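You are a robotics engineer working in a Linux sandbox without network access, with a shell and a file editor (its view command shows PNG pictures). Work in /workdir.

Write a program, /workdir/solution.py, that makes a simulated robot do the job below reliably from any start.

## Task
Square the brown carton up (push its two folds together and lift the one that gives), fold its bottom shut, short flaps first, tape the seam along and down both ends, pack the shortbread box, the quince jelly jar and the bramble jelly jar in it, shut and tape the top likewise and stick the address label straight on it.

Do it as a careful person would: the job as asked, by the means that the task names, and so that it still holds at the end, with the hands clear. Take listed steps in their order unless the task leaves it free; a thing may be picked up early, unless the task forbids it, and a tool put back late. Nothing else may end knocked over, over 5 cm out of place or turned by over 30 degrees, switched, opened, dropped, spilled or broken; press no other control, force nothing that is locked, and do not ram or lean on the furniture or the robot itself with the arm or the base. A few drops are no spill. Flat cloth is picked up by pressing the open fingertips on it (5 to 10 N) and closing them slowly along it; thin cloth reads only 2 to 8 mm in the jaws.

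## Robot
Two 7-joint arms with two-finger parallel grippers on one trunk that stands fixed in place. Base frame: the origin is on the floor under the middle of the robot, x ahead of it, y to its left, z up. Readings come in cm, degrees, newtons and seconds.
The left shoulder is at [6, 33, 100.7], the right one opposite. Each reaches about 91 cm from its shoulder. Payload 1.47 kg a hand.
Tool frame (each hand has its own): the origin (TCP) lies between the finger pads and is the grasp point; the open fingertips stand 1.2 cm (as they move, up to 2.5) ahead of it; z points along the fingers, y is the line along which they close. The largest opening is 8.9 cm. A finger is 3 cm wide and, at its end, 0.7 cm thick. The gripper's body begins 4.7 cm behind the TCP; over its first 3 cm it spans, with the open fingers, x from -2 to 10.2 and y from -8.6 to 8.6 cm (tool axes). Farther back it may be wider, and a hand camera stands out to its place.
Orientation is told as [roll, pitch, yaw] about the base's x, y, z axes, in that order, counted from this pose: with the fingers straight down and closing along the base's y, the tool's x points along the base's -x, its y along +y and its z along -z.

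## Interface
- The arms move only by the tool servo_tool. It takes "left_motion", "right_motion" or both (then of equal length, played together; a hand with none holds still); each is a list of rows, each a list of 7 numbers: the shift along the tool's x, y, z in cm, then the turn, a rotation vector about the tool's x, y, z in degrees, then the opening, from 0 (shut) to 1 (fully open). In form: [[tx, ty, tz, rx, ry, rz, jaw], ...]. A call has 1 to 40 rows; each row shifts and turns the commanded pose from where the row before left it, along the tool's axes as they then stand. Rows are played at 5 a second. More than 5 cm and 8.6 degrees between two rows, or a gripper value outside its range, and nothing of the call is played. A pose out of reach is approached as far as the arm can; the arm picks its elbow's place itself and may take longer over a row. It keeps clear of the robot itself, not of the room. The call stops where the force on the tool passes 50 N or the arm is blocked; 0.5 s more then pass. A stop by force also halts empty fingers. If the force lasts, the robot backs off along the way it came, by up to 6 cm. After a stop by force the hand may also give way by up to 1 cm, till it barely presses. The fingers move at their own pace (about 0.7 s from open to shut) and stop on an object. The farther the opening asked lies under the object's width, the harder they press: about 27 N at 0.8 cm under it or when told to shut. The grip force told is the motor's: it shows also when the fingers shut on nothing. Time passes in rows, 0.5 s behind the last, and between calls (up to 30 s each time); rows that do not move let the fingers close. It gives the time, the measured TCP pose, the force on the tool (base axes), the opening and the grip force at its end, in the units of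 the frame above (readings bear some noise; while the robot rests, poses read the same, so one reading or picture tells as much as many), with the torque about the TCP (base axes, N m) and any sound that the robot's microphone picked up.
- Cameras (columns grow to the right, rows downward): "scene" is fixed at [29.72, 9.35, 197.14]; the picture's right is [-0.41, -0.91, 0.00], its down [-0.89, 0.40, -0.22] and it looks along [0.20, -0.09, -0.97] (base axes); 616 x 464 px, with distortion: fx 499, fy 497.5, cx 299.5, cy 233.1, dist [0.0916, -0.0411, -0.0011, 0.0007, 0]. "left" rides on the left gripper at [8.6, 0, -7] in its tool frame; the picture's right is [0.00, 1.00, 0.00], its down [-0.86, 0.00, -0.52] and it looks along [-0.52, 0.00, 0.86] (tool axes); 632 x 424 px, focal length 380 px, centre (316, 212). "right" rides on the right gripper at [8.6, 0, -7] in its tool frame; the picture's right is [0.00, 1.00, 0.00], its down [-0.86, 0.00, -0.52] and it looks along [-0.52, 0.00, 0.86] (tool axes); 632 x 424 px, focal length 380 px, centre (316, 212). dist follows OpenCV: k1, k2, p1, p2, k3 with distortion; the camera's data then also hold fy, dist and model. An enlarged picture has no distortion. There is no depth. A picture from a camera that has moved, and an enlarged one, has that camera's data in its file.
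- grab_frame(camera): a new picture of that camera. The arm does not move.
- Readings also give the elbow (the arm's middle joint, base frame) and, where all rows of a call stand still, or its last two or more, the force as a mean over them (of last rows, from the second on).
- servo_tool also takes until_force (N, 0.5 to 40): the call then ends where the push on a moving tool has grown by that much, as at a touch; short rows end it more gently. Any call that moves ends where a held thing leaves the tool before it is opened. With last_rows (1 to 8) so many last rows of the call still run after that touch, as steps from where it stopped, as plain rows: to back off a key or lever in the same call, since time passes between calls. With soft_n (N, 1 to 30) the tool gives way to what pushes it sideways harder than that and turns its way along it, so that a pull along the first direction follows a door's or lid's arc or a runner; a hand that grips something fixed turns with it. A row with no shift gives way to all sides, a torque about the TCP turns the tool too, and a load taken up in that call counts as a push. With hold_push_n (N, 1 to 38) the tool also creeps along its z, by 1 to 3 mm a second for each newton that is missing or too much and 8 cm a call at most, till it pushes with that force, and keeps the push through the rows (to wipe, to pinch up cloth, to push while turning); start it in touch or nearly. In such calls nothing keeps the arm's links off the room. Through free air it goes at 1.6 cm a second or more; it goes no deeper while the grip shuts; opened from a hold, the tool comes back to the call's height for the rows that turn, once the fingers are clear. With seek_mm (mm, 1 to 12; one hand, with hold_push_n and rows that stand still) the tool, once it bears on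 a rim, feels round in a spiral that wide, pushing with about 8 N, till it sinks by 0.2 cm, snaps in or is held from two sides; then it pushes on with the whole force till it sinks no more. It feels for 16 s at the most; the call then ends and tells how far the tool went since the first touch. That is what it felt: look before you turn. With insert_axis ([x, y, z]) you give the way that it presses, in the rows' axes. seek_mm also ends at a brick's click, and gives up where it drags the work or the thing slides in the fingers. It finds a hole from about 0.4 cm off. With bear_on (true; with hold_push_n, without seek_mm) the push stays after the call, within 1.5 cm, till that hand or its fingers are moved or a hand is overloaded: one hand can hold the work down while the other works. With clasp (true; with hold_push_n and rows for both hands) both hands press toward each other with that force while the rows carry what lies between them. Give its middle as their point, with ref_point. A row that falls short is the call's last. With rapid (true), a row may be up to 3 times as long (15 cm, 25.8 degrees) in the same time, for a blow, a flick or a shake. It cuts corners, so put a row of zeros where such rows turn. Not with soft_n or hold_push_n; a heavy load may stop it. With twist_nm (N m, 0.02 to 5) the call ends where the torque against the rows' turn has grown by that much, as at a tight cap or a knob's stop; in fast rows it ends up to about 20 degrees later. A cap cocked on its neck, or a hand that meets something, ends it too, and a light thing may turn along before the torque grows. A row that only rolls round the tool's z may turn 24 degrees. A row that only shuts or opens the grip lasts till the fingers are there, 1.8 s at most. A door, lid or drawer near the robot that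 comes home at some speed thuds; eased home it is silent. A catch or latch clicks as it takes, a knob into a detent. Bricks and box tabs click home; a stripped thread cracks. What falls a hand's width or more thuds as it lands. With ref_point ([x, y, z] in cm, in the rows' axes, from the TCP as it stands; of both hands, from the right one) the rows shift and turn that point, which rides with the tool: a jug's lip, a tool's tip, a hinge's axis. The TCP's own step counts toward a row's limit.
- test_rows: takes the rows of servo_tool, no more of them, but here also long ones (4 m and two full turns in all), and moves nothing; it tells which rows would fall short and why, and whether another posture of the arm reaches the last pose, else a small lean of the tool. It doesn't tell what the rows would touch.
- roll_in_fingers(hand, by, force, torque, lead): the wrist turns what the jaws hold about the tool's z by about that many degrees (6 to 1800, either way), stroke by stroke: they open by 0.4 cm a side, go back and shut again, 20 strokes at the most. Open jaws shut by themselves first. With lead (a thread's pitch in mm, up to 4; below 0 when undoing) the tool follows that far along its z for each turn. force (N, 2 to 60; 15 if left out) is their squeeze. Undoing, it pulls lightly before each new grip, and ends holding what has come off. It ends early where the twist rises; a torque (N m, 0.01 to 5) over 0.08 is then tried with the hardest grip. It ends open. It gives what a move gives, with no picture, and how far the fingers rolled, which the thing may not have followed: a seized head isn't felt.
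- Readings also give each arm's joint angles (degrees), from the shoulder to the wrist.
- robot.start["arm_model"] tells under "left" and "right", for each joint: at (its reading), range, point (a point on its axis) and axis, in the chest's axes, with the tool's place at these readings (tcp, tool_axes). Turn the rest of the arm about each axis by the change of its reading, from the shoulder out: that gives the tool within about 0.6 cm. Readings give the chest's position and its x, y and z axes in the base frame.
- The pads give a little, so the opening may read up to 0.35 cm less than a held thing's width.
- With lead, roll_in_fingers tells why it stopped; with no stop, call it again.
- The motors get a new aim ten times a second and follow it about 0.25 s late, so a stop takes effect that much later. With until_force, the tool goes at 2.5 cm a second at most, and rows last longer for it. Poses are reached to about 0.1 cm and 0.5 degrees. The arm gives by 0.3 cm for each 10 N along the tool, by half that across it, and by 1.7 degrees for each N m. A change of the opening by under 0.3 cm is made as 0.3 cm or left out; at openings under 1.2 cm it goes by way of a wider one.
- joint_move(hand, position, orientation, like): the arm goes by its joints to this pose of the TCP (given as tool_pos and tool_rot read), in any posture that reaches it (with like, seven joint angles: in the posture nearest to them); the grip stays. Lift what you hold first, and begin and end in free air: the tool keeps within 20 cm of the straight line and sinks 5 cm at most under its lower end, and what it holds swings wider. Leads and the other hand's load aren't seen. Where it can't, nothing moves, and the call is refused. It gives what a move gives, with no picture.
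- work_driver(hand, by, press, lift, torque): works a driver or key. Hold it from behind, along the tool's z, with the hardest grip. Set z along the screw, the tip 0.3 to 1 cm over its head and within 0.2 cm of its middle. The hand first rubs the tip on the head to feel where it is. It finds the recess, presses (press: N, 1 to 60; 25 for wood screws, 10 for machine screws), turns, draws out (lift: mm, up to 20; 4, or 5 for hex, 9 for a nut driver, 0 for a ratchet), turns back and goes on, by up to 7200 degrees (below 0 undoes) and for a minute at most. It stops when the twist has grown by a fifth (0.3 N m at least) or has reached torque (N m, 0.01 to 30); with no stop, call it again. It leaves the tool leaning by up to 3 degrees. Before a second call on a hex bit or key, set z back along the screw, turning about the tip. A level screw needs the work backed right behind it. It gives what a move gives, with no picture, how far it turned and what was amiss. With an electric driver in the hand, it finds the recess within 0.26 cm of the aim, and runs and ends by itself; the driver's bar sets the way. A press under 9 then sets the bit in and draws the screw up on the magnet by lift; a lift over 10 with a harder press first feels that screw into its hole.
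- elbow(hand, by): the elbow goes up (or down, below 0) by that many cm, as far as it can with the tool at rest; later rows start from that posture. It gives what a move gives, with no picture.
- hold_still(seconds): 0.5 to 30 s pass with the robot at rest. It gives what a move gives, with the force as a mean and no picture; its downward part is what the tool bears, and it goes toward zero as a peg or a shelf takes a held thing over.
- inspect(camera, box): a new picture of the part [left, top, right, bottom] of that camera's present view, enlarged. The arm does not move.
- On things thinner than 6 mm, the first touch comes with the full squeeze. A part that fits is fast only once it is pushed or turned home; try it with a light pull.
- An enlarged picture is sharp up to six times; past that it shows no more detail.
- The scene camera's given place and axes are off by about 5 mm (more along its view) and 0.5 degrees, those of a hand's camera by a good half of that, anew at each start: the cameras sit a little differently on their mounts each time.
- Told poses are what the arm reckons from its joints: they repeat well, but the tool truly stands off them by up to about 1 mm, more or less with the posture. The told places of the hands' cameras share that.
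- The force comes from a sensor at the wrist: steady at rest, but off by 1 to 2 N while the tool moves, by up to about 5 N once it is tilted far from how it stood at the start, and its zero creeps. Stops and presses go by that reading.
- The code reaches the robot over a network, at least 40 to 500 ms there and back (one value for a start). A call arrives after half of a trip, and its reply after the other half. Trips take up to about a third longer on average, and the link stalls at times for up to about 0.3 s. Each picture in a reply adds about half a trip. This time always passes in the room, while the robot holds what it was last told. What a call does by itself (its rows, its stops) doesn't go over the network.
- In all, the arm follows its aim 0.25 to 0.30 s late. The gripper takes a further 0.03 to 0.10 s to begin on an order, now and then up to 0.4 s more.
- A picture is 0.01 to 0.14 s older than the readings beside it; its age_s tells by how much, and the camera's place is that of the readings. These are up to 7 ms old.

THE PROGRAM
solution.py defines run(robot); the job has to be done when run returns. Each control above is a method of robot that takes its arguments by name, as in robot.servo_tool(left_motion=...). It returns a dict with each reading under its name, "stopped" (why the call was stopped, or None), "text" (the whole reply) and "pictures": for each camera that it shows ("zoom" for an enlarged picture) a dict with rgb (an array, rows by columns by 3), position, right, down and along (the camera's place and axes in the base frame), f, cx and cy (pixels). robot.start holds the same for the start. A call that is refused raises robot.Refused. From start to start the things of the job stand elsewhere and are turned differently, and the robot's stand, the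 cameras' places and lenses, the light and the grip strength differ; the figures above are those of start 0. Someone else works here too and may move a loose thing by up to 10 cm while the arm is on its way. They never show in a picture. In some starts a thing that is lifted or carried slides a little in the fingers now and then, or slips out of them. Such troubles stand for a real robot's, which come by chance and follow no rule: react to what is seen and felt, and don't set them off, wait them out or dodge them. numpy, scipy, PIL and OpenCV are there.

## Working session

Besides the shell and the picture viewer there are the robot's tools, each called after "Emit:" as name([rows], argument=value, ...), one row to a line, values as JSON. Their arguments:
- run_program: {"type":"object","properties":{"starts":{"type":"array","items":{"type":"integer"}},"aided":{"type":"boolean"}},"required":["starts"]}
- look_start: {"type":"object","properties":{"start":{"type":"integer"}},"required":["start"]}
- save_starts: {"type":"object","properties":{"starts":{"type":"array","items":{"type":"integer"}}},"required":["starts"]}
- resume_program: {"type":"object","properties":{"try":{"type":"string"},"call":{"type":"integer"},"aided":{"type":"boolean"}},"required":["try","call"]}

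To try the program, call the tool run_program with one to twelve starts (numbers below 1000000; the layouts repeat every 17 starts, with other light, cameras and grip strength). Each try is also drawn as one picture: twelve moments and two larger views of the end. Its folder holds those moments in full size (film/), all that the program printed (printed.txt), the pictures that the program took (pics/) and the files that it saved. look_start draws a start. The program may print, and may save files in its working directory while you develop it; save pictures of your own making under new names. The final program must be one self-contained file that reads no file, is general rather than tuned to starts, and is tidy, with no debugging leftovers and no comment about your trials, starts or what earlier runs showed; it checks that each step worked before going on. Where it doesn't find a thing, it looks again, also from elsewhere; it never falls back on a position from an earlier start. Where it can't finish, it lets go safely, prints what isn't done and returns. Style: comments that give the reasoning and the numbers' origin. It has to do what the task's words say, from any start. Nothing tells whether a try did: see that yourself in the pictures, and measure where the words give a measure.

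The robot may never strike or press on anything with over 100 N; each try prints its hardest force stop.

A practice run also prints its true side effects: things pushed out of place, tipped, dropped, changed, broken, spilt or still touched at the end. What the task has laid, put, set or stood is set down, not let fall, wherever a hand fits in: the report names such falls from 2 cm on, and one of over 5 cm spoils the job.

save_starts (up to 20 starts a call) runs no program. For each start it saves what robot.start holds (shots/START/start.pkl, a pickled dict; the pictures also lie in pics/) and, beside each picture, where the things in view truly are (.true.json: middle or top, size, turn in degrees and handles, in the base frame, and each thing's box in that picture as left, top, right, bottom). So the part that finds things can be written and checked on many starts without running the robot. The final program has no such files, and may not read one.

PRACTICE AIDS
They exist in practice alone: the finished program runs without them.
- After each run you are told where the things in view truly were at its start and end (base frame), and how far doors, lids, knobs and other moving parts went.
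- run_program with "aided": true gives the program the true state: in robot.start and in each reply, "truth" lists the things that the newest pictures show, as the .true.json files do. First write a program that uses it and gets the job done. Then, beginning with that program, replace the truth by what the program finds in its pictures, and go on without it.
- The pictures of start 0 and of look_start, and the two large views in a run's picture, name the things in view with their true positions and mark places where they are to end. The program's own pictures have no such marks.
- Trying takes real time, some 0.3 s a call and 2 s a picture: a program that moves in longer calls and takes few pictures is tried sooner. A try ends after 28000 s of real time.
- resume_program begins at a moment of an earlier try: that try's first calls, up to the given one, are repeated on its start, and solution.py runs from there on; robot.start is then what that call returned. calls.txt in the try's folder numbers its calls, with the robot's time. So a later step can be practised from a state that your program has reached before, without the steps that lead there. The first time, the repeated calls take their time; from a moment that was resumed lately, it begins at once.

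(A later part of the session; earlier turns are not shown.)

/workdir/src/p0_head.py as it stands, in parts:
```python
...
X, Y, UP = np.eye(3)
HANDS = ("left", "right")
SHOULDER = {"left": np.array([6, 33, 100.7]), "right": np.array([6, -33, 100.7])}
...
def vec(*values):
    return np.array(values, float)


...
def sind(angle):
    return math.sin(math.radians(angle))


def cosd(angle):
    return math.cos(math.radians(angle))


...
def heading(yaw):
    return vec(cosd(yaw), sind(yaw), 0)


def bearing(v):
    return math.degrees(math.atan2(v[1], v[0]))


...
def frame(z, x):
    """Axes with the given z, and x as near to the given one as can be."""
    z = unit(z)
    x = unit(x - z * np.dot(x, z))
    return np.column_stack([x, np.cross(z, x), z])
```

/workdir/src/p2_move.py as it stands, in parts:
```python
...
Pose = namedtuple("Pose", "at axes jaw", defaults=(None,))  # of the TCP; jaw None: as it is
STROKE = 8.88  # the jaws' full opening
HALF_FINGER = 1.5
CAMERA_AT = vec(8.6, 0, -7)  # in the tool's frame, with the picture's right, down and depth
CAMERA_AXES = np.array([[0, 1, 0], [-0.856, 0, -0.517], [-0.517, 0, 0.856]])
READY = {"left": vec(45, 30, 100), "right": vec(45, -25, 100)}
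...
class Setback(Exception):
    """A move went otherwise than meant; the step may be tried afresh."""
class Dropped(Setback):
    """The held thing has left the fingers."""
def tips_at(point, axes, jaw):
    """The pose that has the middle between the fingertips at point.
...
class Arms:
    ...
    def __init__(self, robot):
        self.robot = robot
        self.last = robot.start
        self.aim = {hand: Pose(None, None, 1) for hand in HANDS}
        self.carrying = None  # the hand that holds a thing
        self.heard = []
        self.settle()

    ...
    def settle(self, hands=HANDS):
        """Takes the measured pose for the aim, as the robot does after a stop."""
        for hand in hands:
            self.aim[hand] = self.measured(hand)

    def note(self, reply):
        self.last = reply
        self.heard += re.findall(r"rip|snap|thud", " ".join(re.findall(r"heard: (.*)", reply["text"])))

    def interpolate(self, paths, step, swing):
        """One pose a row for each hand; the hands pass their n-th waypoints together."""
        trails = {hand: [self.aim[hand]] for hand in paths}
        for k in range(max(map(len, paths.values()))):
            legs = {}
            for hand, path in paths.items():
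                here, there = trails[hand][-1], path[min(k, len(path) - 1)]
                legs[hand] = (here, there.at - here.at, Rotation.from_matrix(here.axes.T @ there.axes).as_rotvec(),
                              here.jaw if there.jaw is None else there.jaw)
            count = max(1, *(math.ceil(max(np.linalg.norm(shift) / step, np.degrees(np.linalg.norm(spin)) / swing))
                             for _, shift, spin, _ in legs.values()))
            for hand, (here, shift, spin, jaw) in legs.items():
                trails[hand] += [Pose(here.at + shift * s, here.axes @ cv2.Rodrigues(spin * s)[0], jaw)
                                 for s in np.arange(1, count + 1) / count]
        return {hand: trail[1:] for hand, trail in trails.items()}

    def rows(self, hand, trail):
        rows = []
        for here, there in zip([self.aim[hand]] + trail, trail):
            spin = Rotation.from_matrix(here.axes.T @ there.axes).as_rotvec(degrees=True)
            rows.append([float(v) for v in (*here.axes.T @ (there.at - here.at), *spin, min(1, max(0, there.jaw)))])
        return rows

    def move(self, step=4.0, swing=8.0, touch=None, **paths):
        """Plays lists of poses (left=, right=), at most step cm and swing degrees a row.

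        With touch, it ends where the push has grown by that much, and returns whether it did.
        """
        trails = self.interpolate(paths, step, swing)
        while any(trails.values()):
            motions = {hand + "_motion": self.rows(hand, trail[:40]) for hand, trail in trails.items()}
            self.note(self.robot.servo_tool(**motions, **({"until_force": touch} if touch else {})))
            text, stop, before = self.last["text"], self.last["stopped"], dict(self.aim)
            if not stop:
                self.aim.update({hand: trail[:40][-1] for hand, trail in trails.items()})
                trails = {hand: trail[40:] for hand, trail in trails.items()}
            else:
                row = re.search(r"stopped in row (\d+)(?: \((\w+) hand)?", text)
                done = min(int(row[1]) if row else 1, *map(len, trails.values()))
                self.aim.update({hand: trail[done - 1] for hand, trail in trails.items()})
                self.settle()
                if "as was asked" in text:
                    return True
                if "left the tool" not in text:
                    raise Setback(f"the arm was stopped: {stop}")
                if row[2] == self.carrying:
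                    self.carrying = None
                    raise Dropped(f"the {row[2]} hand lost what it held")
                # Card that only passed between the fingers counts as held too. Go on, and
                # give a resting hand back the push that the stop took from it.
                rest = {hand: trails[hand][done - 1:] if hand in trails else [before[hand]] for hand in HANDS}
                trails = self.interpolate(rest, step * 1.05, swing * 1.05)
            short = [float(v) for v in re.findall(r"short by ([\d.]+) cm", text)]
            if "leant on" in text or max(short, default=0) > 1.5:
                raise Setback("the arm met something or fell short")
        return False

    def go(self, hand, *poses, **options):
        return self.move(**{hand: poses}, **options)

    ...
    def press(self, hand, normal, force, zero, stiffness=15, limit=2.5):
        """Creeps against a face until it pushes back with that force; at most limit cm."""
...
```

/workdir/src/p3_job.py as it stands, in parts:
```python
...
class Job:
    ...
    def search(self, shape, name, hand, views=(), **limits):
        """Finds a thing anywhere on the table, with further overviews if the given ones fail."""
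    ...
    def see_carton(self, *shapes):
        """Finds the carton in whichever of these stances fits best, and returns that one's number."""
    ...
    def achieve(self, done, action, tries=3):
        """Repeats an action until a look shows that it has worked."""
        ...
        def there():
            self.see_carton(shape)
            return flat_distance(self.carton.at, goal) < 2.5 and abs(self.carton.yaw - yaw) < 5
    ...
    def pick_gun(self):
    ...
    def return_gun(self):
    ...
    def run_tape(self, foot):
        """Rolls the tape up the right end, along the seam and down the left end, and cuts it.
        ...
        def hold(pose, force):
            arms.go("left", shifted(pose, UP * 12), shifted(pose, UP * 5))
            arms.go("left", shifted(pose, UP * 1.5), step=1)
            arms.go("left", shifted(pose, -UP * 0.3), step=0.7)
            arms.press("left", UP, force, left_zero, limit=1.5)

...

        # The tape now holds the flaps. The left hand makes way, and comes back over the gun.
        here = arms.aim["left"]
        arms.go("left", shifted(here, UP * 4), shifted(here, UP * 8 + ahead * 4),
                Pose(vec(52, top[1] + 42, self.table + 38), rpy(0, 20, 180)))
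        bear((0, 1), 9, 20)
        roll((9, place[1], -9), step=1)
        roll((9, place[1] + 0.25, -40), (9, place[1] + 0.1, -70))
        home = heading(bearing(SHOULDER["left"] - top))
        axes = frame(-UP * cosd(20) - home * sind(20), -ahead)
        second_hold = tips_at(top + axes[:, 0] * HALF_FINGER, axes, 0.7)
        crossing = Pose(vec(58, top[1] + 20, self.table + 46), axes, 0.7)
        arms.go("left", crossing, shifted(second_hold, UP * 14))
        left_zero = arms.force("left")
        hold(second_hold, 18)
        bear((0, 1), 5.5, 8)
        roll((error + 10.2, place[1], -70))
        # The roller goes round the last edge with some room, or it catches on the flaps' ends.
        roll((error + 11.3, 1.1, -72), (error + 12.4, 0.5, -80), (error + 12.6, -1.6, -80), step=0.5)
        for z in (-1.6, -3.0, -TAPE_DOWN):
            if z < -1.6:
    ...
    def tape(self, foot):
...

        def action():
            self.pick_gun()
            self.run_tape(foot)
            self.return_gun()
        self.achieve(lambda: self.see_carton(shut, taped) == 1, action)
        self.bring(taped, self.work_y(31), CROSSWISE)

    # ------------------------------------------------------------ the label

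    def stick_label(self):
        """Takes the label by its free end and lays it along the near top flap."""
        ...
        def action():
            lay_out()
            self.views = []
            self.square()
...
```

```bash
cd /workdir; src/lg 062 103 175
```

```text
103 [230] tp:1493 R 66.0,-33.0,100.0 F 0,0,-0 w8.9
104 [232] tp:1494 R 73.9,-33.0,100.1 F 0,0,1 w8.9 right hand out of reach, approached as far as the arm can: row 3 (row 3: the arm is stretched; short by 4.1 cm and 0.0 degrees)
105 [234] tp:1494 R 57.9,-33.0,100.0 F -0,0,1 w8.9
106 [236] ready:537 R 45.0,-25.0,100.0 F -0,0,0 w8.9
107 [238] see_carton:639 L 42.5,17.0,109.6 F 0,-0,-2 w8.9 R 42.7,-9.2,109.7 F -0,0,0 w8.9
108 PIC v108_left see_carton:639
109 PIC v109_right see_carton:639
   FIT card lv10.6 [90, 52, 85] -> [59.91, 3.91] -88.2 [88.0, 50.0, 86.0, 57.0, 85.0, 1.0, -1.0, 0.0, 1.0] m0.93
   TRUE [53.7, 3.8, 84.6] -88.0 90 bbf=52 bw=92 fbf=48 lbf=88 lw=88 rbf=88 rw=88
110 [243] carry:1035 L 59.1,20.4,96.2 F -0,-1,-1 w3.5 R 59.6,-12.7,96.1 F -0,0,0 w3.5
111 [248] carry:1036 L 59.2,18.8,86.2 F -1,-1,-1 w3.5 R 59.6,-11.2,86.2 F -0,0,0 w3.5
112 [249] squeeze:1008 L 59.4,17.2,86.2 F -1,6,0 w3.5 R 59.7,-9.8,86.2 F 0,-8,2 w3.5
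113 [252] carry:1039 L 54.4,12.4,86.2 F -5,6,2 w3.5 R 68.0,-10.8,86.2 F 4,-7,0 w3.6
114 [254] carry:1041 L 53.6,13.5,86.3 F 0,-1,-2 w3.5 R 68.5,-11.5,86.2 F -0,0,0 w3.5
115 [256] carry:1042 L 52.1,16.2,104.2 F -0,-1,-2 w3.5 R 70.0,-14.0,104.2 F -0,0,-0 w3.5
116 [259] see_carton:639 L 44.2,14.4,109.7 F 1,-0,-1 w8.9 R 44.2,-11.7,109.6 F -0,0,-0 w8.9
117 PIC v117_left see_carton:639
118 PIC v118_right see_carton:639
   FIT card lv10.6 [90, 52, 85] -> [61.63, 1.35] -58.2 [89.0, 49.0, 85.0, 50.0, 86.0, -1.0, -0.0, 1.0, 1.0] m0.92
   TRUE [56.3, -2.1, 84.6] -58.0 90 bbf=50 bw=90 fbf=48 lbf=86 lw=90 rbf=86 rw=90
   FIT card lv10.6 [90, 52, 85] -> [61.63, 1.35] -58.2 [89.0, 49.0, 85.0, 50.0, 86.0, -1.0, -0.0, 1.0, 1.0] m0.92
   FIT card lv10.6 [90, 90, 90] -> [61.63, 1.34] -58.2 [89.0, 90.0, 90.0, 91.0, 90.0, -1.0, -0.0, 0.0, 1.0] m0.85
119 [267] pick_gun:1151 R 65.8,-25.9,99.1 F 0,0,0 w8.9
120 [268] pick_gun:1152 R 65.7,-25.9,88.2 F 0,-0,1 w8.9
121 PIC v121_right pick_gun:1152
   FIT red lv5.0 [] -> [62.5, -26.19] 4.5 [] m0.93
122 [270] pick_gun:1162 R 65.3,-26.0,84.0 F 0,0,0 w5.3
123 [274] pick_gun:1163 R 65.3,-25.9,76.9 F 0,0,0 w5.3
124 [275] pick_gun:1164 R 65.3,-25.9,76.9 F -1,-0,0 w2.2
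125 [279] pick_gun:1170 R 65.3,-25.9,103.0 F 0,1,-4 w2.2
126 [288] pick_gun:1171 R 61.1,-30.0,111.6 F 0,0,-4 w2.2
127 [290] pick_gun:1171 R 62.1,-29.9,113.9 F -0,0,-4 w2.2
128 [294] run_tape:1221 L 56.7,9.3,106.2 F -1,-1,-1 w4.5
129 [295] hold:1213 L 56.7,9.4,97.2 F -0,-1,-1 w4.5
130 [297] hold:1214 L 56.9,9.3,94.1 F 0,-1,5 w4.5
131 [298] hold:1215 L 56.9,9.3,92.5 F -0,-1,9 w4.5
132 [299] hold:1216 L 56.9,9.3,92.2 F -1,-0,10 w4.5
133 [300] hold:1216 L 56.9,9.3,92.1 F -2,-0,13 w4.6
134 [303] run_tape:1227 R 79.3,-27.5,107.7 F -0,0,-4 w2.2
135 [305] run_tape:1228 R 79.8,-27.1,92.7 F 0,0,-4 w2.1
136 [306] run_tape:1229 R 79.0,-25.7,92.7 F -0,0,-4 w2.1
137 [307] bear:1209 R 78.7,-25.4,92.7 F 1,-1,-4 w2.2 heard: rip
138 [308] bear:1209 R 78.7,-25.4,92.8 F 3,-4,-4 w2.2
139 [309] bear:1209 R 78.6,-25.3,92.8 F 3,-4,-4 w2.2
140 [310] bear:1209 R 78.6,-25.3,92.9 F 3,-5,-3 w2.2
141 [311] run_tape:1233 R 78.1,-25.5,94.5 F 3,-4,-5 w2.2 heard: rip
142 [312] bear:1209 R 78.0,-25.5,94.5 F 4,-5,-4 w2.2
143 [314] run_tape:1237 R 78.0,-25.5,96.2 F 2,-5,-4 w2.2 heard: rip
144 [322] run_tape:1238 R 72.5,-16.5,106.7 F 1,-0,7 w2.4 heard: rip, rip
145 [327] run_tape:1238 R 68.5,-10.1,111.1 F -0,1,3 w2.2 heard: rip
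146 [328] bear:1209 R 68.5,-10.1,111.1 F -1,1,4 w2.2
147 [329] bear:1209 R 68.5,-10.1,111.1 F -0,1,5 w2.2
148 [332] run_tape:1241 R 63.6,-2.3,111.5 F 0,-0,7 w2.2 heard: rip, rip
149 [333] bear:1209 R 63.6,-2.2,111.5 F 1,-1,6 w2.2
150 [335] run_tape:1241 R 60.4,2.9,111.5 F 0,-0,5 w2.2 heard: rip, rip
151 [336] run_tape:1246 L 55.3,11.4,97.7 F -0,-1,-1 w4.5 stopped in row 3 (left hand): the held thing left the tool
152 [341] run_tape:1246 L 52.0,43.3,112.0 F 0,-0,-1 w4.5 R 60.3,3.1,111.5 F -0,1,3 w2.2
153 [342] bear:1209 R 60.3,3.1,111.5 F -0,1,5 w2.2
154 [344] run_tape:1249 R 56.6,9.0,111.5 F -0,-1,8 w2.2 heard: rip
155 [351] run_tape:1250 R 47.1,24.3,100.2 F 0,0,0 w2.2 heard: rip, rip
156 [355] run_tape:1255 L 61.8,0.4,106.0 F 0,-1,-0 w6.2
157 [356] hold:1213 L 61.7,0.4,96.9 F 1,-0,-1 w6.2
158 [358] hold:1214 L 61.7,0.5,93.4 F 1,-1,-1 w6.2
159 [359] hold:1215 L 61.6,0.3,92.0 F -2,-0,5 w6.3
160 [360] hold:1216 L 61.5,0.1,91.7 F -3,-1,6 w6.4
161 [361] hold:1216 L 61.5,-0.0,91.2 F -2,-4,6 w6.4
162 [362] hold:1216 L 61.7,0.1,91.0 F -2,-2,11 w6.4
!!  Setback what was to be pressed gave way ['action:1285', 'run_tape:1257', 'hold:1216', 'press:521']
163 [363] withdraw:712 L 60.9,0.8,94.0 F 0,-1,-1 w6.2 stopped in row 3 (left hand): the held thing left the tool
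164 [365] withdraw:712 L 60.4,0.8,102.0 F 0,-1,-1 w6.2 R 47.1,24.4,100.4 F -0,0,0 w2.2
165 REFUSED joint_move ['ready:537', 'withdraw:713'] it found no way there; nothing moved
166 [369] see_carton:639 L 44.3,14.4,109.5 F 1,-1,-2 w8.9 R 44.2,-11.7,109.7 F 0,1,-0 w8.9 heard: snap, thud, thud
167 PIC v167_left see_carton:639
168 PIC v168_right see_carton:639
   FIT card lv10.6 [90, 52, 85] -> [62.99, 0.33] -54.4 [89.0, 79.0, 85.0, 82.0, 84.0, -0.0, -0.0, 1.0, 2.0] m0.99
   FIT card lv10.6 [90, 90, 90] -> [63.03, 0.29] -54.4 [89.0, 89.0, 90.0, 92.0, 90.0, -1.0, -0.0, 1.0, 2.0] m0.99
   TRUE [57.8, -3.5, 84.6] -55.0 90 bbf=90 bw=90 fbf=91 lbf=91 lw=90 rbf=91 rw=90
169 [375] pick_gun:1151 R 65.3,-26.0,99.1 F 0,0,0 w8.9
170 [376] pick_gun:1152 R 65.3,-26.0,88.0 F 0,0,0 w8.9
171 PIC v171_right pick_gun:1152
   FIT red lv5.0 [] -> [68.0, -22.5] 37.5 [] m0.00
172 [378] pick_gun:1154 R 65.3,-25.9,100.1 F 0,0,0 w8.9
173 [383] ready:537 R 45.0,-24.9,100.0 F 0,0,-0 w8.9
174 [385] search:622 R 46.8,-30.1,112.9 F -0,1,-0 w8.9
175 PIC v175_right search:622
   FIT red lv5.0 [] -> [59.5, -11.0] 160.0 [] m0.00
```

```bash
cd /workdir; cat dev/gunx.py | sed -n 1,140p; ls runs/062*/ runs/062*/film
```

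```text
ROLLER = V(23.3, -3.17, 0); GRIP = V(2.8, 0, 0.2); BETA = 0
def gun_hand(roller, u, w):
    G = np.column_stack([u, np.cross(w, u), w])
    return roller + G @ (GRIP - ROLLER), frame(-w * cosd(BETA) + u * sind(BETA), -u)
def work(roller, t, a):
    u, w = -UP * cosd(a) + t * sind(a), np.cross(UP, t)
    low = 95 - gun_hand(roller, u, w)[0][2]
    if a > 0 and low > 0:
        Q = rot(t, math.degrees(math.asin(low / 24.7))); u, w = Q @ u, Q @ w
    return gun_hand(roller, u, w)
def roller_of(p, R):
    return p + R @ V(GRIP[0] - ROLLER[0], ROLLER[1], GRIP[2])
def gun(b, r=None):
    r = b.r.grab_frame(camera='scene'); p, R = b.pose('right')
    log('   GUN', [(t['name'], t['tilt'], np.round(R.T @ (V(*t['handles'][0]) - p), 1)) if 'gun' in t['name'] else t for t in r['truth'] if 'gun' in t['name'] or 'tape' in t['name']])
def pick_gun(b):
    u = heading(5); h = V(62.7, -26.3, 76.9); p = h + u * 2.8 + UP * .2; R = frame(-UP, -u)
    b.holding = True
    b.joint('right', p + UP * 18, R, [10, 20, 0, 80, 0, 80, -165])
    b.go('right', (p + UP * 6, R, .6), (p, R, .6)); b.grip('right', 0)
    b.go('right', (p + UP * 4, R), (V(64, -32, 100), R), step=2)
    b.go('right', (V(62, -32, 104), rpy(0, 0, -90)), (V(60, -32, 108), rpy(0, 0, 180) ), turn=6)
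    b.go('right', (V(62, -30, 110), rpy(0, 90, 180)), turn=6)
class Tape:
    def __init__(s, b, c, t): s.b, s.c, s.t = b, c, t
    def rep(s, tag=''):
        b, t = s.b, s.t; r = b.last; q = roller_of(*b.pose('right')) - s.c; F = b.force('right')
        log(tag, 'roller', np.round([q @ t, q[2]], 2), 'F', np.round([F @ t, F[2] + 4.1], 1), 'T', round(V(*r['right_torque']) @ np.cross(t, UP), 2), 'w', r['right_grip_width'], *re.findall('heard.*', r['text']))
    def go(s, *pts, **kw):
        ok = s.b.go('right', *[work(s.c + s.t * y + UP * z, s.t, a) for y, z, a in pts], **{'step': .7, 'turn': 3, **kw}); s.rep(np.round(pts[-1], 2))
        if not ok or 'leant' in s.b.last['text']: raise SystemExit
    def press(s, y, z, a, n, want, zero, k):
        """creep against the face with outward normal n=(ny,nz) until it pushes back with want"""
        n3 = s.t * n[0] + UP * n[1]
        for i in range(14):
            F = (s.b.force('right') - zero) @ n3
            if abs(F - want) < 1: break
            d = float(np.clip((want - F) / k, -.4, .4)); y -= d * n[0]; z -= d * n[1]
            s.go((y, z, a))
        return y, z
def tape(b, c, t, A=60, Z0=-4.8):
    T = Tape(b, c, t); b.verbose = False; b.holding = True
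    T.go((-17, 4, 45), step=3, turn=6); T.go((-14.5, Z0, A), step=2); T.go((-12.9, Z0, A))
    zero = b.force('right')
    y, z = T.press(-12.9, Z0, A, (-1, 0), 6.5, zero, 12)
    T.go((y, -2.5, A)); y, z = T.press(y, -2.5, A, (-1, 0), 6.5, zero, 12)
    e = (roller_of(*b.pose('right')) - c) @ t + 12.0; log('wall off by', e)
    T.go((y, -.8, A)); T.go((e - 11.5, .1, A), step=.4); T.go((e - 11.1, .65, A - 5), step=.4); T.go((e - 10.5, .9, A - 12), step=.4); T.go((e - 10, 1., 0), step=.4)
    y, z = T.press(e - 10, 1., 0, (0, 1), 9, zero, 20)
    T.go((-4, z, -9), step=1); y, z = T.press(-4, z, -9, (0, 1), 9, zero, 20)
    T.go((2, z, -9), step=1); y, z = T.press(2, z, -9, (0, 1), 9, zero, 20)
    b.holding = False; b.verbose = True
    p, R = b.cmd['left']; b.go('left', (p + UP * 4, R), (p + UP * 8 + t * 4, R), (V(52, 45, 112), rpy(0, 20, 180))); b.snap('scene')
    b.holding = True; b.verbose = False
    T.go((2, z, -9)); y, z = T.press(2, z, -9, (0, 1), 9, zero, 20)
    T.go((9, z, -9), step=1); T.go((9, z + .25, -40), (9, z + .1, -70))
    b.verbose = True
    s = unit((SHOULDER['left'] - c) * V(1, 1, 0)); R = frame(-UP * cosd(20) - s * sind(20), -t)
    at = lambda z: (tcp(c + t * 0 + UP * z + R[:, 0] * 1.5, R, .7), R, .7)
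    b.go('left', (V(58, 22, 120), R), at(14), at(2)); zl = b.force('left'); b.go('left', at(-.8), step=.7); b.bear('left', UP, 18, zl); b.snap('scene', 'h2')
    b.verbose = False
    y, z = T.press(9, z + .1, -70, (0, 1), 5.5, zero, 8)
    T.go((e + 10.2, z, -70)); T.go((e + 11.3, 1.1, -72), (e + 12.4, .5, -80), (e + 12.6, -1.6, -80), step=.5)
    y = e + 12.6
    for z in (-1.6, -3.4, -5.2):
        T.go((y, z, -80)); y, z = T.press(y, z, -80, (1, 0), 6, zero, 12)
    b.snap('scene', 'h3')
    return T, y
def return_gun(b):
    u = heading(5); h = V(62.7, -26.3, 76.9); p = h + u * 2.8 + UP * .2; R = frame(-UP, -u)
    b.holding = True
    b.go('right', (V(50, 10, 118), rot(UP, 20) @ rpy(0, 90, 180)), (V(62, -30, 116), rpy(0, 90, 180)), turn=6)
    b.go('right', (V(60, -32, 110), rpy(0, 0, 180)), (V(62, -32, 104), rpy(0, 0, -90)), (V(64, -32, 100), R), turn=6)
    b.go('right', (p + UP * 6, R), (p + UP * 1.5, R), step=2); b.go('right', (p - UP * .5, R), step=.4, until_force=4)
    b.holding = False
    b.grip('right', .6); b.go('right', (p + UP * 18, R), (V(55, -28, 102), rpy(0, 0, -90)), (V(45, -25, 100), rpy(0, 0, 180), 1))
runs/062_start17/:
calls.txt
film
film.png
log.txt
pics
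printed.txt
solution.py
state3.txt
v108_left.json
v108_left.png
v109_right.json
v109_right.png
v117_left.json
v117_left.png
v118_right.json
v118_right.png
v121_right.json
v121_right.png
v167_left.json
v167_left.png
v168_right.json
v168_right.png
v171_right.json
v171_right.png
v175_right.json
v175_right.png
v177_right.json
v177_right.png
v179_right.json
v179_right.png
v181_right.json
v181_right.png

runs/062_start17/film:
00_227s.png
01_243s.png
02_259s.png
03_274s.png
04_290s.png
05_306s.png
06_306s.png
07_327s.png
08_351s.png
09_375s.png
10_395s.png
11_400s.png
```

```bash
cd /workdir; ls runs/045* runs/055* | head -60; grep -n "bear\|h2" runs/045*/log.txt | head -20; grep -n -A14 "^.*L 5[0-9].*120\." runs/055*/log.txt | head -40; tail -50 runs/055*/log.txt | cut -c1-200
```

```text
runs/045_start17:
a0.json
a0.png
a1.json
a1.png
calls.txt
film
film.png
h2.json
h2.png
h3.json
h3.png
log.txt
pics
printed.txt
solution.py

runs/055_start17:
a1.json
a1.png
calls.txt
endL.json
endL.png
endR.json
endR.png
film
film.png
h2.json
h2.png
h3.json
h3.png
log.txt
pics
printed.txt
solution.py
31:   T h2 57.6 -1.7 84.6 -56.0 90 bbf=90 fbf=90 lbf=90 lw=90 rbf=90
[-9.86  1.    0.  ] roller [-9.48  1.29] F [0.4 3.4] T 0.23 w 2.18 heard: rip
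[-9.86  0.71  0.  ] roller [-9.56  1.22] F [0.3 7.5] T 0.29 w 2.18
[-9.86  0.62  0.  ] roller [-9.56  1.22] F [-0.   8.1] T 0.31 w 2.18
[-9.86  0.57  0.  ] roller [-9.55  1.21] F [-0.1  9.4] T 0.32 w 2.18
[-4.    0.57 -9.  ] roller [-4.12  1.23] F [-1.1  9.8] T -0.06 w 2.18 heard: rip, rip
[ 2.    0.57 -9.  ] roller [1.88 1.22] F [-0.7 10.1] T -0.08 w 2.18 heard: rip
[578]  L 52.1,45.0,111.7 F 1,-1,-1 w4.4 r 0,20,180 j -9,-15,-7,114,4,62,-17 heard: rip
   T  67.2 5.3 78.7 -56.0 90 btf=87 ftf=87 ltf=89 lw=90 rtf=89
[ 2.    0.57 -9.  ] roller [1.95 1.22] F [-0.3 10. ] T -0.02 w 2.18
[ 9.    0.57 -9.  ] roller [9.01 1.25] F [-0.4  9.4] T -0.03 w 2.18 heard: rip, rip
[  9.     0.67 -70.  ] roller [8.9  1.12] F [0.1 5.6] T -0.7 w 2.18 heard: rip
[593]  L 62.1,0.7,87.5 F 0,-1,-1 w6.2 r -9,17,121 j 21,28,10,103,-8,31,-23
[595]  L 62.0,0.1,85.5 F -3,-5,8 w6.4 r -9,18,120 j 21,30,10,103,-8,28,-22
[597]  L 62.3,0.3,85.4 F -3,-2,13 w6.4 r -10,18,120 j 22,30,9,103,-9,27,-21
[598]  L 62.4,0.3,85.3 F -2,-1,15 w6.5 r -10,18,120 j 22,30,9,103,-10,27,-21
[599]  L 62.5,0.4,85.3 F -1,-1,16 w6.5 r -10,18,120 j 22,30,8,103,-10,26,-21
   T h2 67.4 5.6 78.7 -55.0 90 btf=87 ftf=87 ltf=89 lw=90 rtf=89
[ 10.34   0.67 -70.  ] roller [10.25  1.11] F [-0.1  5.6] T -0.65 w 2.18 heard: rip
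[ 12.74  -1.6  -80.  ] roller [12.82 -1.5 ] F [0.4 0.5] T 0.36 w 2.18
[ 12.74  -1.6  -80.  ] roller [12.81 -1.51] F [0.4 0.3] T 0.37 w 2.18
[ 12.34  -1.6  -80.  ] roller [12.42 -1.5 ] F [0.7 0.3] T 0.36 w 2.18
[ 11.94  -1.6  -80.  ] roller [12.37 -1.65] F [4.  0.2] T 0.6 w 2.18
[ 11.76  -1.6  -80.  ] roller [12.32 -1.67] F [6.4 0.9] T 0.65 w 2.18 heard: rip
[ 11.76  -3.4  -80.  ] roller [12.35 -3.4 ] F [5.5 0.8] T 0.65 w 2.18
[ 11.76  -5.2  -80.  ] roller [12.33 -5.22] F [5.3 0.8] T 0.62 w 2.18 heard: rip, snap, rip
   T h3 67.4 5.6 78.7 -55.0 90 btf=87 ftf=87 ltf=89 lw=90 rtf=89
[610]  L 62.5,0.4,85.3 F -0,-1,16 w6.5 r -10,18,120 j 22,30,8,103,-10,26,-21 R 44.4,28.1,85.5 F -3,4,-3 w2.2 r 91,11,-56 j 66,72,7,80,36,-72,-101 heard: rip, snap, rip
[ 12.06  -4.8  -55.  ] roller [12.2  -4.73] F [1.2 0.1] T 0.45 w 2.18 heard: rip
[ 12.06  -4.8  -45.  ] roller [12.15 -4.62] F [1.4 0.4] T 0.5 w 2.18
[ 12.06  -4.8  -40.  ] roller [12.28 -4.7 ] F [2.5 1. ] T 0.61 w 2.18 heard: snap
[ 20.76   0.   -70.  ] roller [20.95  0.03] F [0.6 0.1] T 0.36 w 2.18
[623]  L 62.1,0.8,93.1 F 1,-1,-1 w6.1 r -9,17,121 j 20,23,11,99,-7,39,-24 stopped in row 3 (left hand): the held thing left the tool; the commanded pose is now the measured one
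   T a1 67.3 5.7 78.7 -55.0 90 btf=87 ftf=87 lbf=90 ltf=89 lw=90
[634]  R 62.0,-30.0,116.1 F 0,0,-4 w2.2 r -103,90,77 j 8,-3,-1,144,8,-51,-5
[643]  R 63.2,-32.0,101.5 F 0,0,-4 w2.2 r -0,0,-31 j -42,30,58,83,-25,81,-132
[645]  R 64.0,-32.0,100.2 F 0,0,-4 w2.2 r -0,-0,5 j -44,34,63,83,-31,81,-165
[649]  R 65.5,-26.0,78.7 F 0,0,-4 w2.2 r -0,-0,5 j -33,51,51,93,-45,58,-152
[651]  R 65.5,-26.0,77.1 F 0,0,-2 w2.2 r 0,-0,5 j -32,52,50,94,-46,56,-152 stopped in row 5 (right hand): the force on the tool changed by as much as was asked; the commanded pose now l
[652]  R 65.5,-26.1,77.1 F 0,0,0 w5.3 r 0,-0,5 j -32,52,50,93,-46,57,-152
[659]  R 45.2,-25.0,100.0 F 0,0,0 w8.9 r 0,-0,180 j -50,-26,53,126,22,72,-7
[661] joint [9, -15, 3, 127, 1, 68, 11] R 45.0,-24.9,100.0 F 0,0,0 w8.9 r 0,0,180 j 9,-15,3,127,1,68,11
[662] joint [5, -16, 0, 128, 0, 68, 5] L 45.0,29.9,100.0 F 0,-1,-0 w8.9 r -0,0,-180 j 5,-16,-0,128,-0,68,5
[666]  L 52.4,20.9,81.9 F -0,-2,-2 w8.9 r -178,86,-69 j 21,51,-39,127,110,119,-163
   T endL 67.3 5.7 78.7 -55.0 90 btf=87 ftf=87 lbf=90 ltf=89 lw=90 rtf=89
[668] joint [8, -15, 3, 127, 1, 68, 11] R 45.0,-24.9,100.0 F 0,0,0 w8.9 r 0,0,180 j 8,-15,3,127,1,68,11
[672] joint [5, -16, -1, 128, 0, 68, 4] L 45.0,30.0,100.0 F 0,-1,0 w8.9 r -0,-0,180 j 5,-16,-1,128,-0,68,4
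[676]  R 66.3,-20.0,89.8 F -0,1,1 w8.9 r 0,72,-96 j -0,40,-11,94,80,84,-133
   T endR 67.3 5.7 78.7 -55.0 90 btf=87 ftf=87 lbf=90 ltf=89 lw=90 rtf=89
[680] joint [8, -15, 3, 127, 1, 68, 11] R 45.0,-25.0,100.0 F 1,1,1 w8.9 r -0,0,180 j 8,-15,3,127,1,68,11
[681] joint [5, -16, -1, 128, 0, 68, 4] L 45.0,30.0,100.0 F 0,-1,-0 w8.9 r -0,-0,180 j 5,-16,-1,128,-0,68,4
```

View /workdir/runs/062_start17/film/08_351s.png

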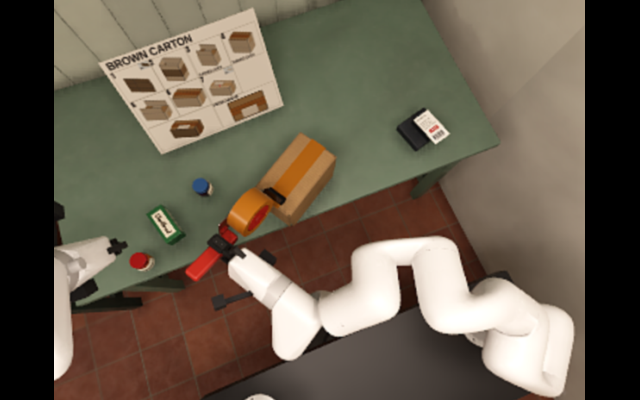

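```bash
cd /workdir; python - <<'EOF'
import re
p='src/p2_move.py'; s=open(p).read()
a=s.index('    def move(self, step=4.0'); b=s.index('    def go(self, hand')
s=s[:a]+'''    def move(self, step=4.0, swing=8.0, touch=None, **paths):
        """Plays lists of poses (left=, right=), at most step cm and swing degrees a row.

        With touch, it ends where the push has grown by that much, and returns whether it did.
        """
        trails = self.interpolate(paths, step, swing)
        while trails:
            motions = {hand + "_motion": self.rows(hand, trail[:MOST_ROWS]) for hand, trail in trails.items()}
            self.note(self.robot.servo_tool(**motions, **({"until_force": touch} if touch else {})))
            text, stop, before = self.last["text"], self.last["stopped"], dict(self.aim)
            row = re.search(r"stopped in row (\\d+)(?: \\((\\w+) hand)?", text)
            done = min(int(row[1]) if row else MOST_ROWS, *map(len, trails.values()))
            self.aim.update({hand: trail[done - 1] for hand, trail in trails.items()})
            self.settle(HANDS if stop else re.findall(r"(left|right) hand out of reach", text))
            if "as was asked" in text:
                return True
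            if "left the tool" in text and row[2] == self.carrying:
                self.carrying = None
                raise Dropped(f"the {row[2]} hand lost what it held")
            if stop and "left the tool" not in text:
                raise Setback(f"the arm was stopped: {stop}")
            if "leant on" in text or any(float(v) > 1.5 for v in re.findall(r"short by ([\\d.]+) cm", text)):
                raise Setback("the arm met something or fell short")
            rest = {hand: trail[done:] for hand, trail in trails.items() if trail[done:]}
            if stop:
                # Card that only passed between the fingers counts as held too. Go on, and
                # give a resting hand back the push that the stop took from it.
                rest = {hand: trails[hand][done - 1:] if hand in trails else [before[hand]] for hand in HANDS}
            trails = rest and self.interpolate(rest, step * 1.05, swing * 1.05)
        return False

'''+s[b:]
s=s.replace('''HALF_FINGER = 1.5
''','''HALF_FINGER = 1.5
MOST_ROWS = 40  # in one call
''')
s=s.replace('''                              here.jaw if there.jaw is None else there.jaw)''','''                              here.jaw if there.jaw is None or hand == self.carrying else there.jaw)''')
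s=s.replace('self.carrying = None  # the hand that holds a thing','self.carrying = None  # the hand that holds a thing; no move changes its grip')
open(p,'w').write(s)

p='src/p3_job.py'; s=open(p).read()
s=s.replace('''        home = heading(bearing(SHOULDER["left"] - top))
        axes = frame(-UP * cosd(20) - home * sind(20), -ahead)
        second_hold = tips_at(top + axes[:, 0] * HALF_FINGER, axes, 0.7)
        crossing = Pose(vec(58, top[1] + 20, self.table + 46), axes, 0.7)
''','''        axes = frame(-UP * cosd(18) - ahead * sind(18), -ahead)
        second_hold = tips_at(top + axes[:, 0] * HALF_FINGER, axes, 1)  # wide, where the walls bear the push
        crossing = Pose(vec(58, top[1] + 20, self.table + 46), axes, 1)
''')
s=s.replace('arms.press("left", UP, force, left_zero, limit=1.5)','arms.press("left", UP, force, left_zero)')
s=s.replace('''        def action():
            self.pick_gun()
            self.run_tape(foot)
            self.return_gun()
        self.achieve(lambda: self.see_carton(shut, taped) == 1, action)
''','''        def action():
            self.pick_gun()
            self.run_tape(foot)
            self.return_gun()

        def held_down():
            self.see_carton(shut, taped)
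            return min(self.carton.form[[1, 3]]) > 72
        self.achieve(held_down, action)
''')
open(p,'w').write(s)
EOF
src/mk from=060:3
```

```text
060_start17 call 102
```

Emit:
resume_program(try="060_start17", call=102, aided=true)

```text
start 17: the program ran to its end; ended at 382 s after 72 calls; force stops 0; side effects: parcel gun is still touched; picture: runs/063_start17/film.png
truly, at the start (base frame, cm): brown carton middle [69.4, 10.8, 74.2], turned -93.0 degrees; shortbread box middle [64.6, 41.2, 76.2], turned -163.0 degrees; brown carton inside top [65.5, 11.0, 80.3], turned -93.0 degrees; quince jelly jar middle [55.6, 31.9, 77.0], turned -65.0 degrees; bramble jelly jar middle [71.6, 27.9, 77.0], turned -4.0 degrees; address label middle [62.9, -43.2, 81.5], turned -75.0 degrees; brown carton right bottom flap middle [61.4, -5.4, 74.4], turned to -0.0 degrees (shut 90.0, open 0.0); brown carton back bottom flap middle [61.3, -0.9, 75.0], turned to 0.0 degrees (shut 90.0, open 0.0); brown carton left bottom flap middle [62.4, 15.6, 74.8], turned to 0.0 degrees (shut 90.0, open 0.0); brown carton front bottom flap middle [61.8, 11.1, 74.2], turned to 0.0 degrees (shut 90.0, open 0.0); brown carton back wall middle [68.9, -1.2, 75.0], turned to 178.0 degrees (shut 90.0, open 0.0); brown carton left wall middle [69.6, 15.3, 74.8], turned to 2.0 degrees (shut 90.0, open 0.0); red tape gun middle [71.9, -23.8, 76.9], turned 5.0 degrees; brown carton back top flap middle [76.5, -1.5, 75.0], turned to 0.0 degrees (shut 90.0, open 0.0); brown carton left top flap middle [76.9, 15.0, 74.8], turned to 0.0 degrees (shut 90.0, open 0.0)
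truly, at the end (base frame, cm): brown carton middle [56.2, -2.2, 84.6], turned -58.0 degrees; shortbread box middle [64.6, 41.2, 76.2], turned -163.0 degrees; brown carton inside top [61.4, 1.0, 88.6], turned -58.0 degrees; quince jelly jar middle [56.7, 49.9, 77.0], turned -65.0 degrees; bramble jelly jar middle [71.6, 27.9, 77.0], turned -4.0 degrees; address label middle [62.9, -43.2, 81.5], turned -75.0 degrees; red tape gun middle [44.9, 28.5, 98.7], turned -59.0 degrees; brown carton left wall middle [55.8, 10.1, 84.6], turned to 89.9 degrees (shut 90.0, open 0.0); brown carton left bottom flap middle [57.4, 7.5, 88.8], turned to 89.9 degrees (shut 90.0, open 0.0); brown carton back bottom flap middle [64.1, 2.7, 89.2], turned to 90.3 degrees (shut 90.0, open 0.0); brown carton left top flap middle [55.8, 10.1, 77.4], turned to -0.0 degrees (shut 90.0, open 0.0); brown carton front bottom flap middle [58.8, -0.6, 89.2], turned to 90.3 degrees (shut 90.0, open 0.0); brown carton back wall middle [66.7, 4.3, 84.6], turned to 90.1 degrees (shut 90.0, open 0.0); brown carton right bottom flap middle [65.4, -5.4, 88.8], turned to 89.9 degrees (shut 90.0, open 0.0); brown carton right wall middle [67.1, -8.0, 84.6], turned to 89.9 degrees (shut 90.0, open 0.0); brown carton back top flap middle [66.6, 4.3, 77.0], turned to 0.5 degrees (shut 90.0, open 0.0)
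truly, parts that move: brown carton right bottom flap turns from 90 (shut) to 0 (open) degrees: -0 at the start, -0 to 90 on the way, 89.9 at the end; brown carton back bottom flap turns from 90 (shut) to 0 (open) degrees: 0 at the start, 0 to 90.4 on the way, 90.3 at the end; brown carton left bottom flap turns from 90 (shut) to 0 (open) degrees: 0 at the start, 0 to 90 on the way, 89.9 at the end; brown carton front bottom flap turns from 90 (shut) to 0 (open) degrees: 0 at the start, 0 to 90.4 on the way, 90.3 at the end; brown carton back wall turns from 90 (shut) to 0 (open) degrees: 178 at the start, 90 to 178 on the way, 90.1 at the end; brown carton left wall turns from 90 (shut) to 0 (open) degrees: 2 at the start, 2 to 90 on the way, 89.9 at the end; brown carton back top flap turns from 90 (shut) to 0 (open) degrees: 0 at the start, 0 to 1.8 on the way, 0.5 at the end; brown carton left top flap turns from 90 (shut) to 0 (open) degrees: 0 at the start, 0 to 0 on the way, -0 at the end
Stopped, since the arm was stopped: stopped in row 2 (left hand): the arm was blocked (arm near the other arm); the commanded pose is now the measured one. Not done: taping the bottom, packing, folding the top, taping the top, sticking the label on.
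```

```bash
cd /workdir; src/lg 063 148 175 j
```

```text
148 [331] run_tape:1244 L 55.4,11.5,97.7 F 0,-1,-1 w4.5 j -105,5,124,130,47,28,103 stopped in row 3 (left hand): the held thing left the tool
149 [335] run_tape:1244 L 51.9,43.3,112.0 F 0,-0,-1 w4.5 j -119,38,125,113,-34,71,13 R 60.2,3.1,111.3 F -1,-1,5 w2.2 j -2,25,45,125,10,-56,-32
150 [338] run_tape:1247 R 56.5,9.0,111.3 F 0,0,5 w2.2 j 10,27,45,121,21,-60,-40 heard: rip, rip
151 [345] run_tape:1248 R 47.0,24.3,100.1 F -0,1,1 w2.2 j 51,50,24,98,35,-71,-106 heard: rip, rip
152 [348] run_tape:1252 L 62.0,0.4,105.2 F 0,-1,-1 w8.9 j -19,39,70,78,-33,69,-11
153 [350] hold:1211 L 62.0,0.4,96.2 F -0,-1,-1 w8.9 j -21,43,67,90,-38,57,-8
154 [351] hold:1212 L 62.0,0.5,92.7 F -0,-1,-0 w8.9 j -21,45,64,93,-40,52,-7
155 [352] hold:1213 L 62.0,0.5,90.9 F -0,-1,0 w8.9 j -20,46,63,94,-41,50,-6
156 [353] hold:1214 L 62.0,0.5,90.9 F -2,1,7 w8.9 j -20,46,63,94,-41,50,-6
157 [354] hold:1214 L 62.0,0.5,90.8 F -5,3,14 w8.9 j -20,46,63,94,-41,50,-6
158 [355] hold:1214 L 62.1,0.5,90.8 F -6,5,17 w8.9 j -20,46,63,94,-41,50,-6 heard: rip
159 [356] run_tape:1256 R 46.4,25.3,100.1 F 0,-0,0 w2.2 j 52,51,24,95,36,-71,-108
160 [360] run_tape:1258 R 44.3,28.6,94.5 F -0,1,-4 w2.2 j 60,61,20,84,38,-72,-115
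161 [361] bear:1207 R 44.5,28.2,94.5 F -0,1,-4 w2.2 j 58,61,21,85,37,-73,-116
162 [362] bear:1207 R 44.6,28.0,94.6 F -2,3,-4 w2.2 j 58,61,22,86,36,-73,-115
163 [363] bear:1207 R 44.6,27.9,94.6 F -2,4,-4 w2.2 j 58,60,22,87,36,-73,-115 heard: rip
164 [364] bear:1207 R 44.7,27.9,94.7 F -3,5,-4 w2.2 j 58,60,22,87,36,-73,-115
165 [365] run_tape:1261 R 44.7,27.8,93.2 F -3,5,-4 w2.2 j 58,62,21,86,35,-73,-114 heard: rip
166 [366] run_tape:1261 R 44.7,27.8,92.0 F -3,5,-4 w2.2 j 58,64,20,85,35,-74,-113 heard: rip
167 [370] run_tape:1266 R 47.2,23.9,99.6 F -1,2,-4 w2.2 j 47,51,28,98,33,-73,-92
168 [372] run_tape:1266 R 48.7,21.6,102.1 F -0,1,-4 w2.2 j 40,47,34,104,31,-72,-84
169 [373] run_tape:1266 R 49.5,20.3,103.0 F -1,1,-4 w2.2 j 37,45,35,106,30,-72,-78 heard: snap
170 [377] run_tape:1269 R 41.0,34.0,99.3 F -0,1,-4 w2.2 j 80,62,-2,70,60,-58,-109
171 [381] run_tape:1270 L 58.3,19.7,118.8 F 0,0,0 w8.9 j -25,6,36,79,9,83,-47 stopped in row 12 (left hand): the arm was blocked (arm near the other arm)
!!  Setback the arm was stopped: stopped in row 12 (left hand): the arm was blocked (arm near the other arm); the commanded pose is now the measured one ['action:1282', 'run_tape:1270', 'go:496', 'move:484']
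172 REFUSED joint_move ['ready:535', 'withdraw:711'] it found no way there; nothing moved
173 [382] see_carton:637 L 58.2,19.2,118.7 F -0,-2,1 w8.9 j -25,6,37,80,10,83,-47 R 41.0,33.9,99.5 F 0,0,-5 w2.2 j 80,61,-2,70,60,-58,-109 stopped in row 2 (left hand): the arm was blocked (arm near the other arm)
   TRUE [56.2, -2.1, 84.6] -58.0 90 bbf=50 fbf=48 lbf=86 lw=90 rbf=86 rw=90
!!  Setback the arm was stopped: stopped in row 2 (left hand): the arm was blocked (arm near the other arm); the commanded pose is now the measured one ['see:1449', 'see_carton:637', 'look:602', 'move:484']
174 REFUSED joint_move ['ready:535', 'withdraw:711'] it found no way there; nothing moved
===== end 174
```

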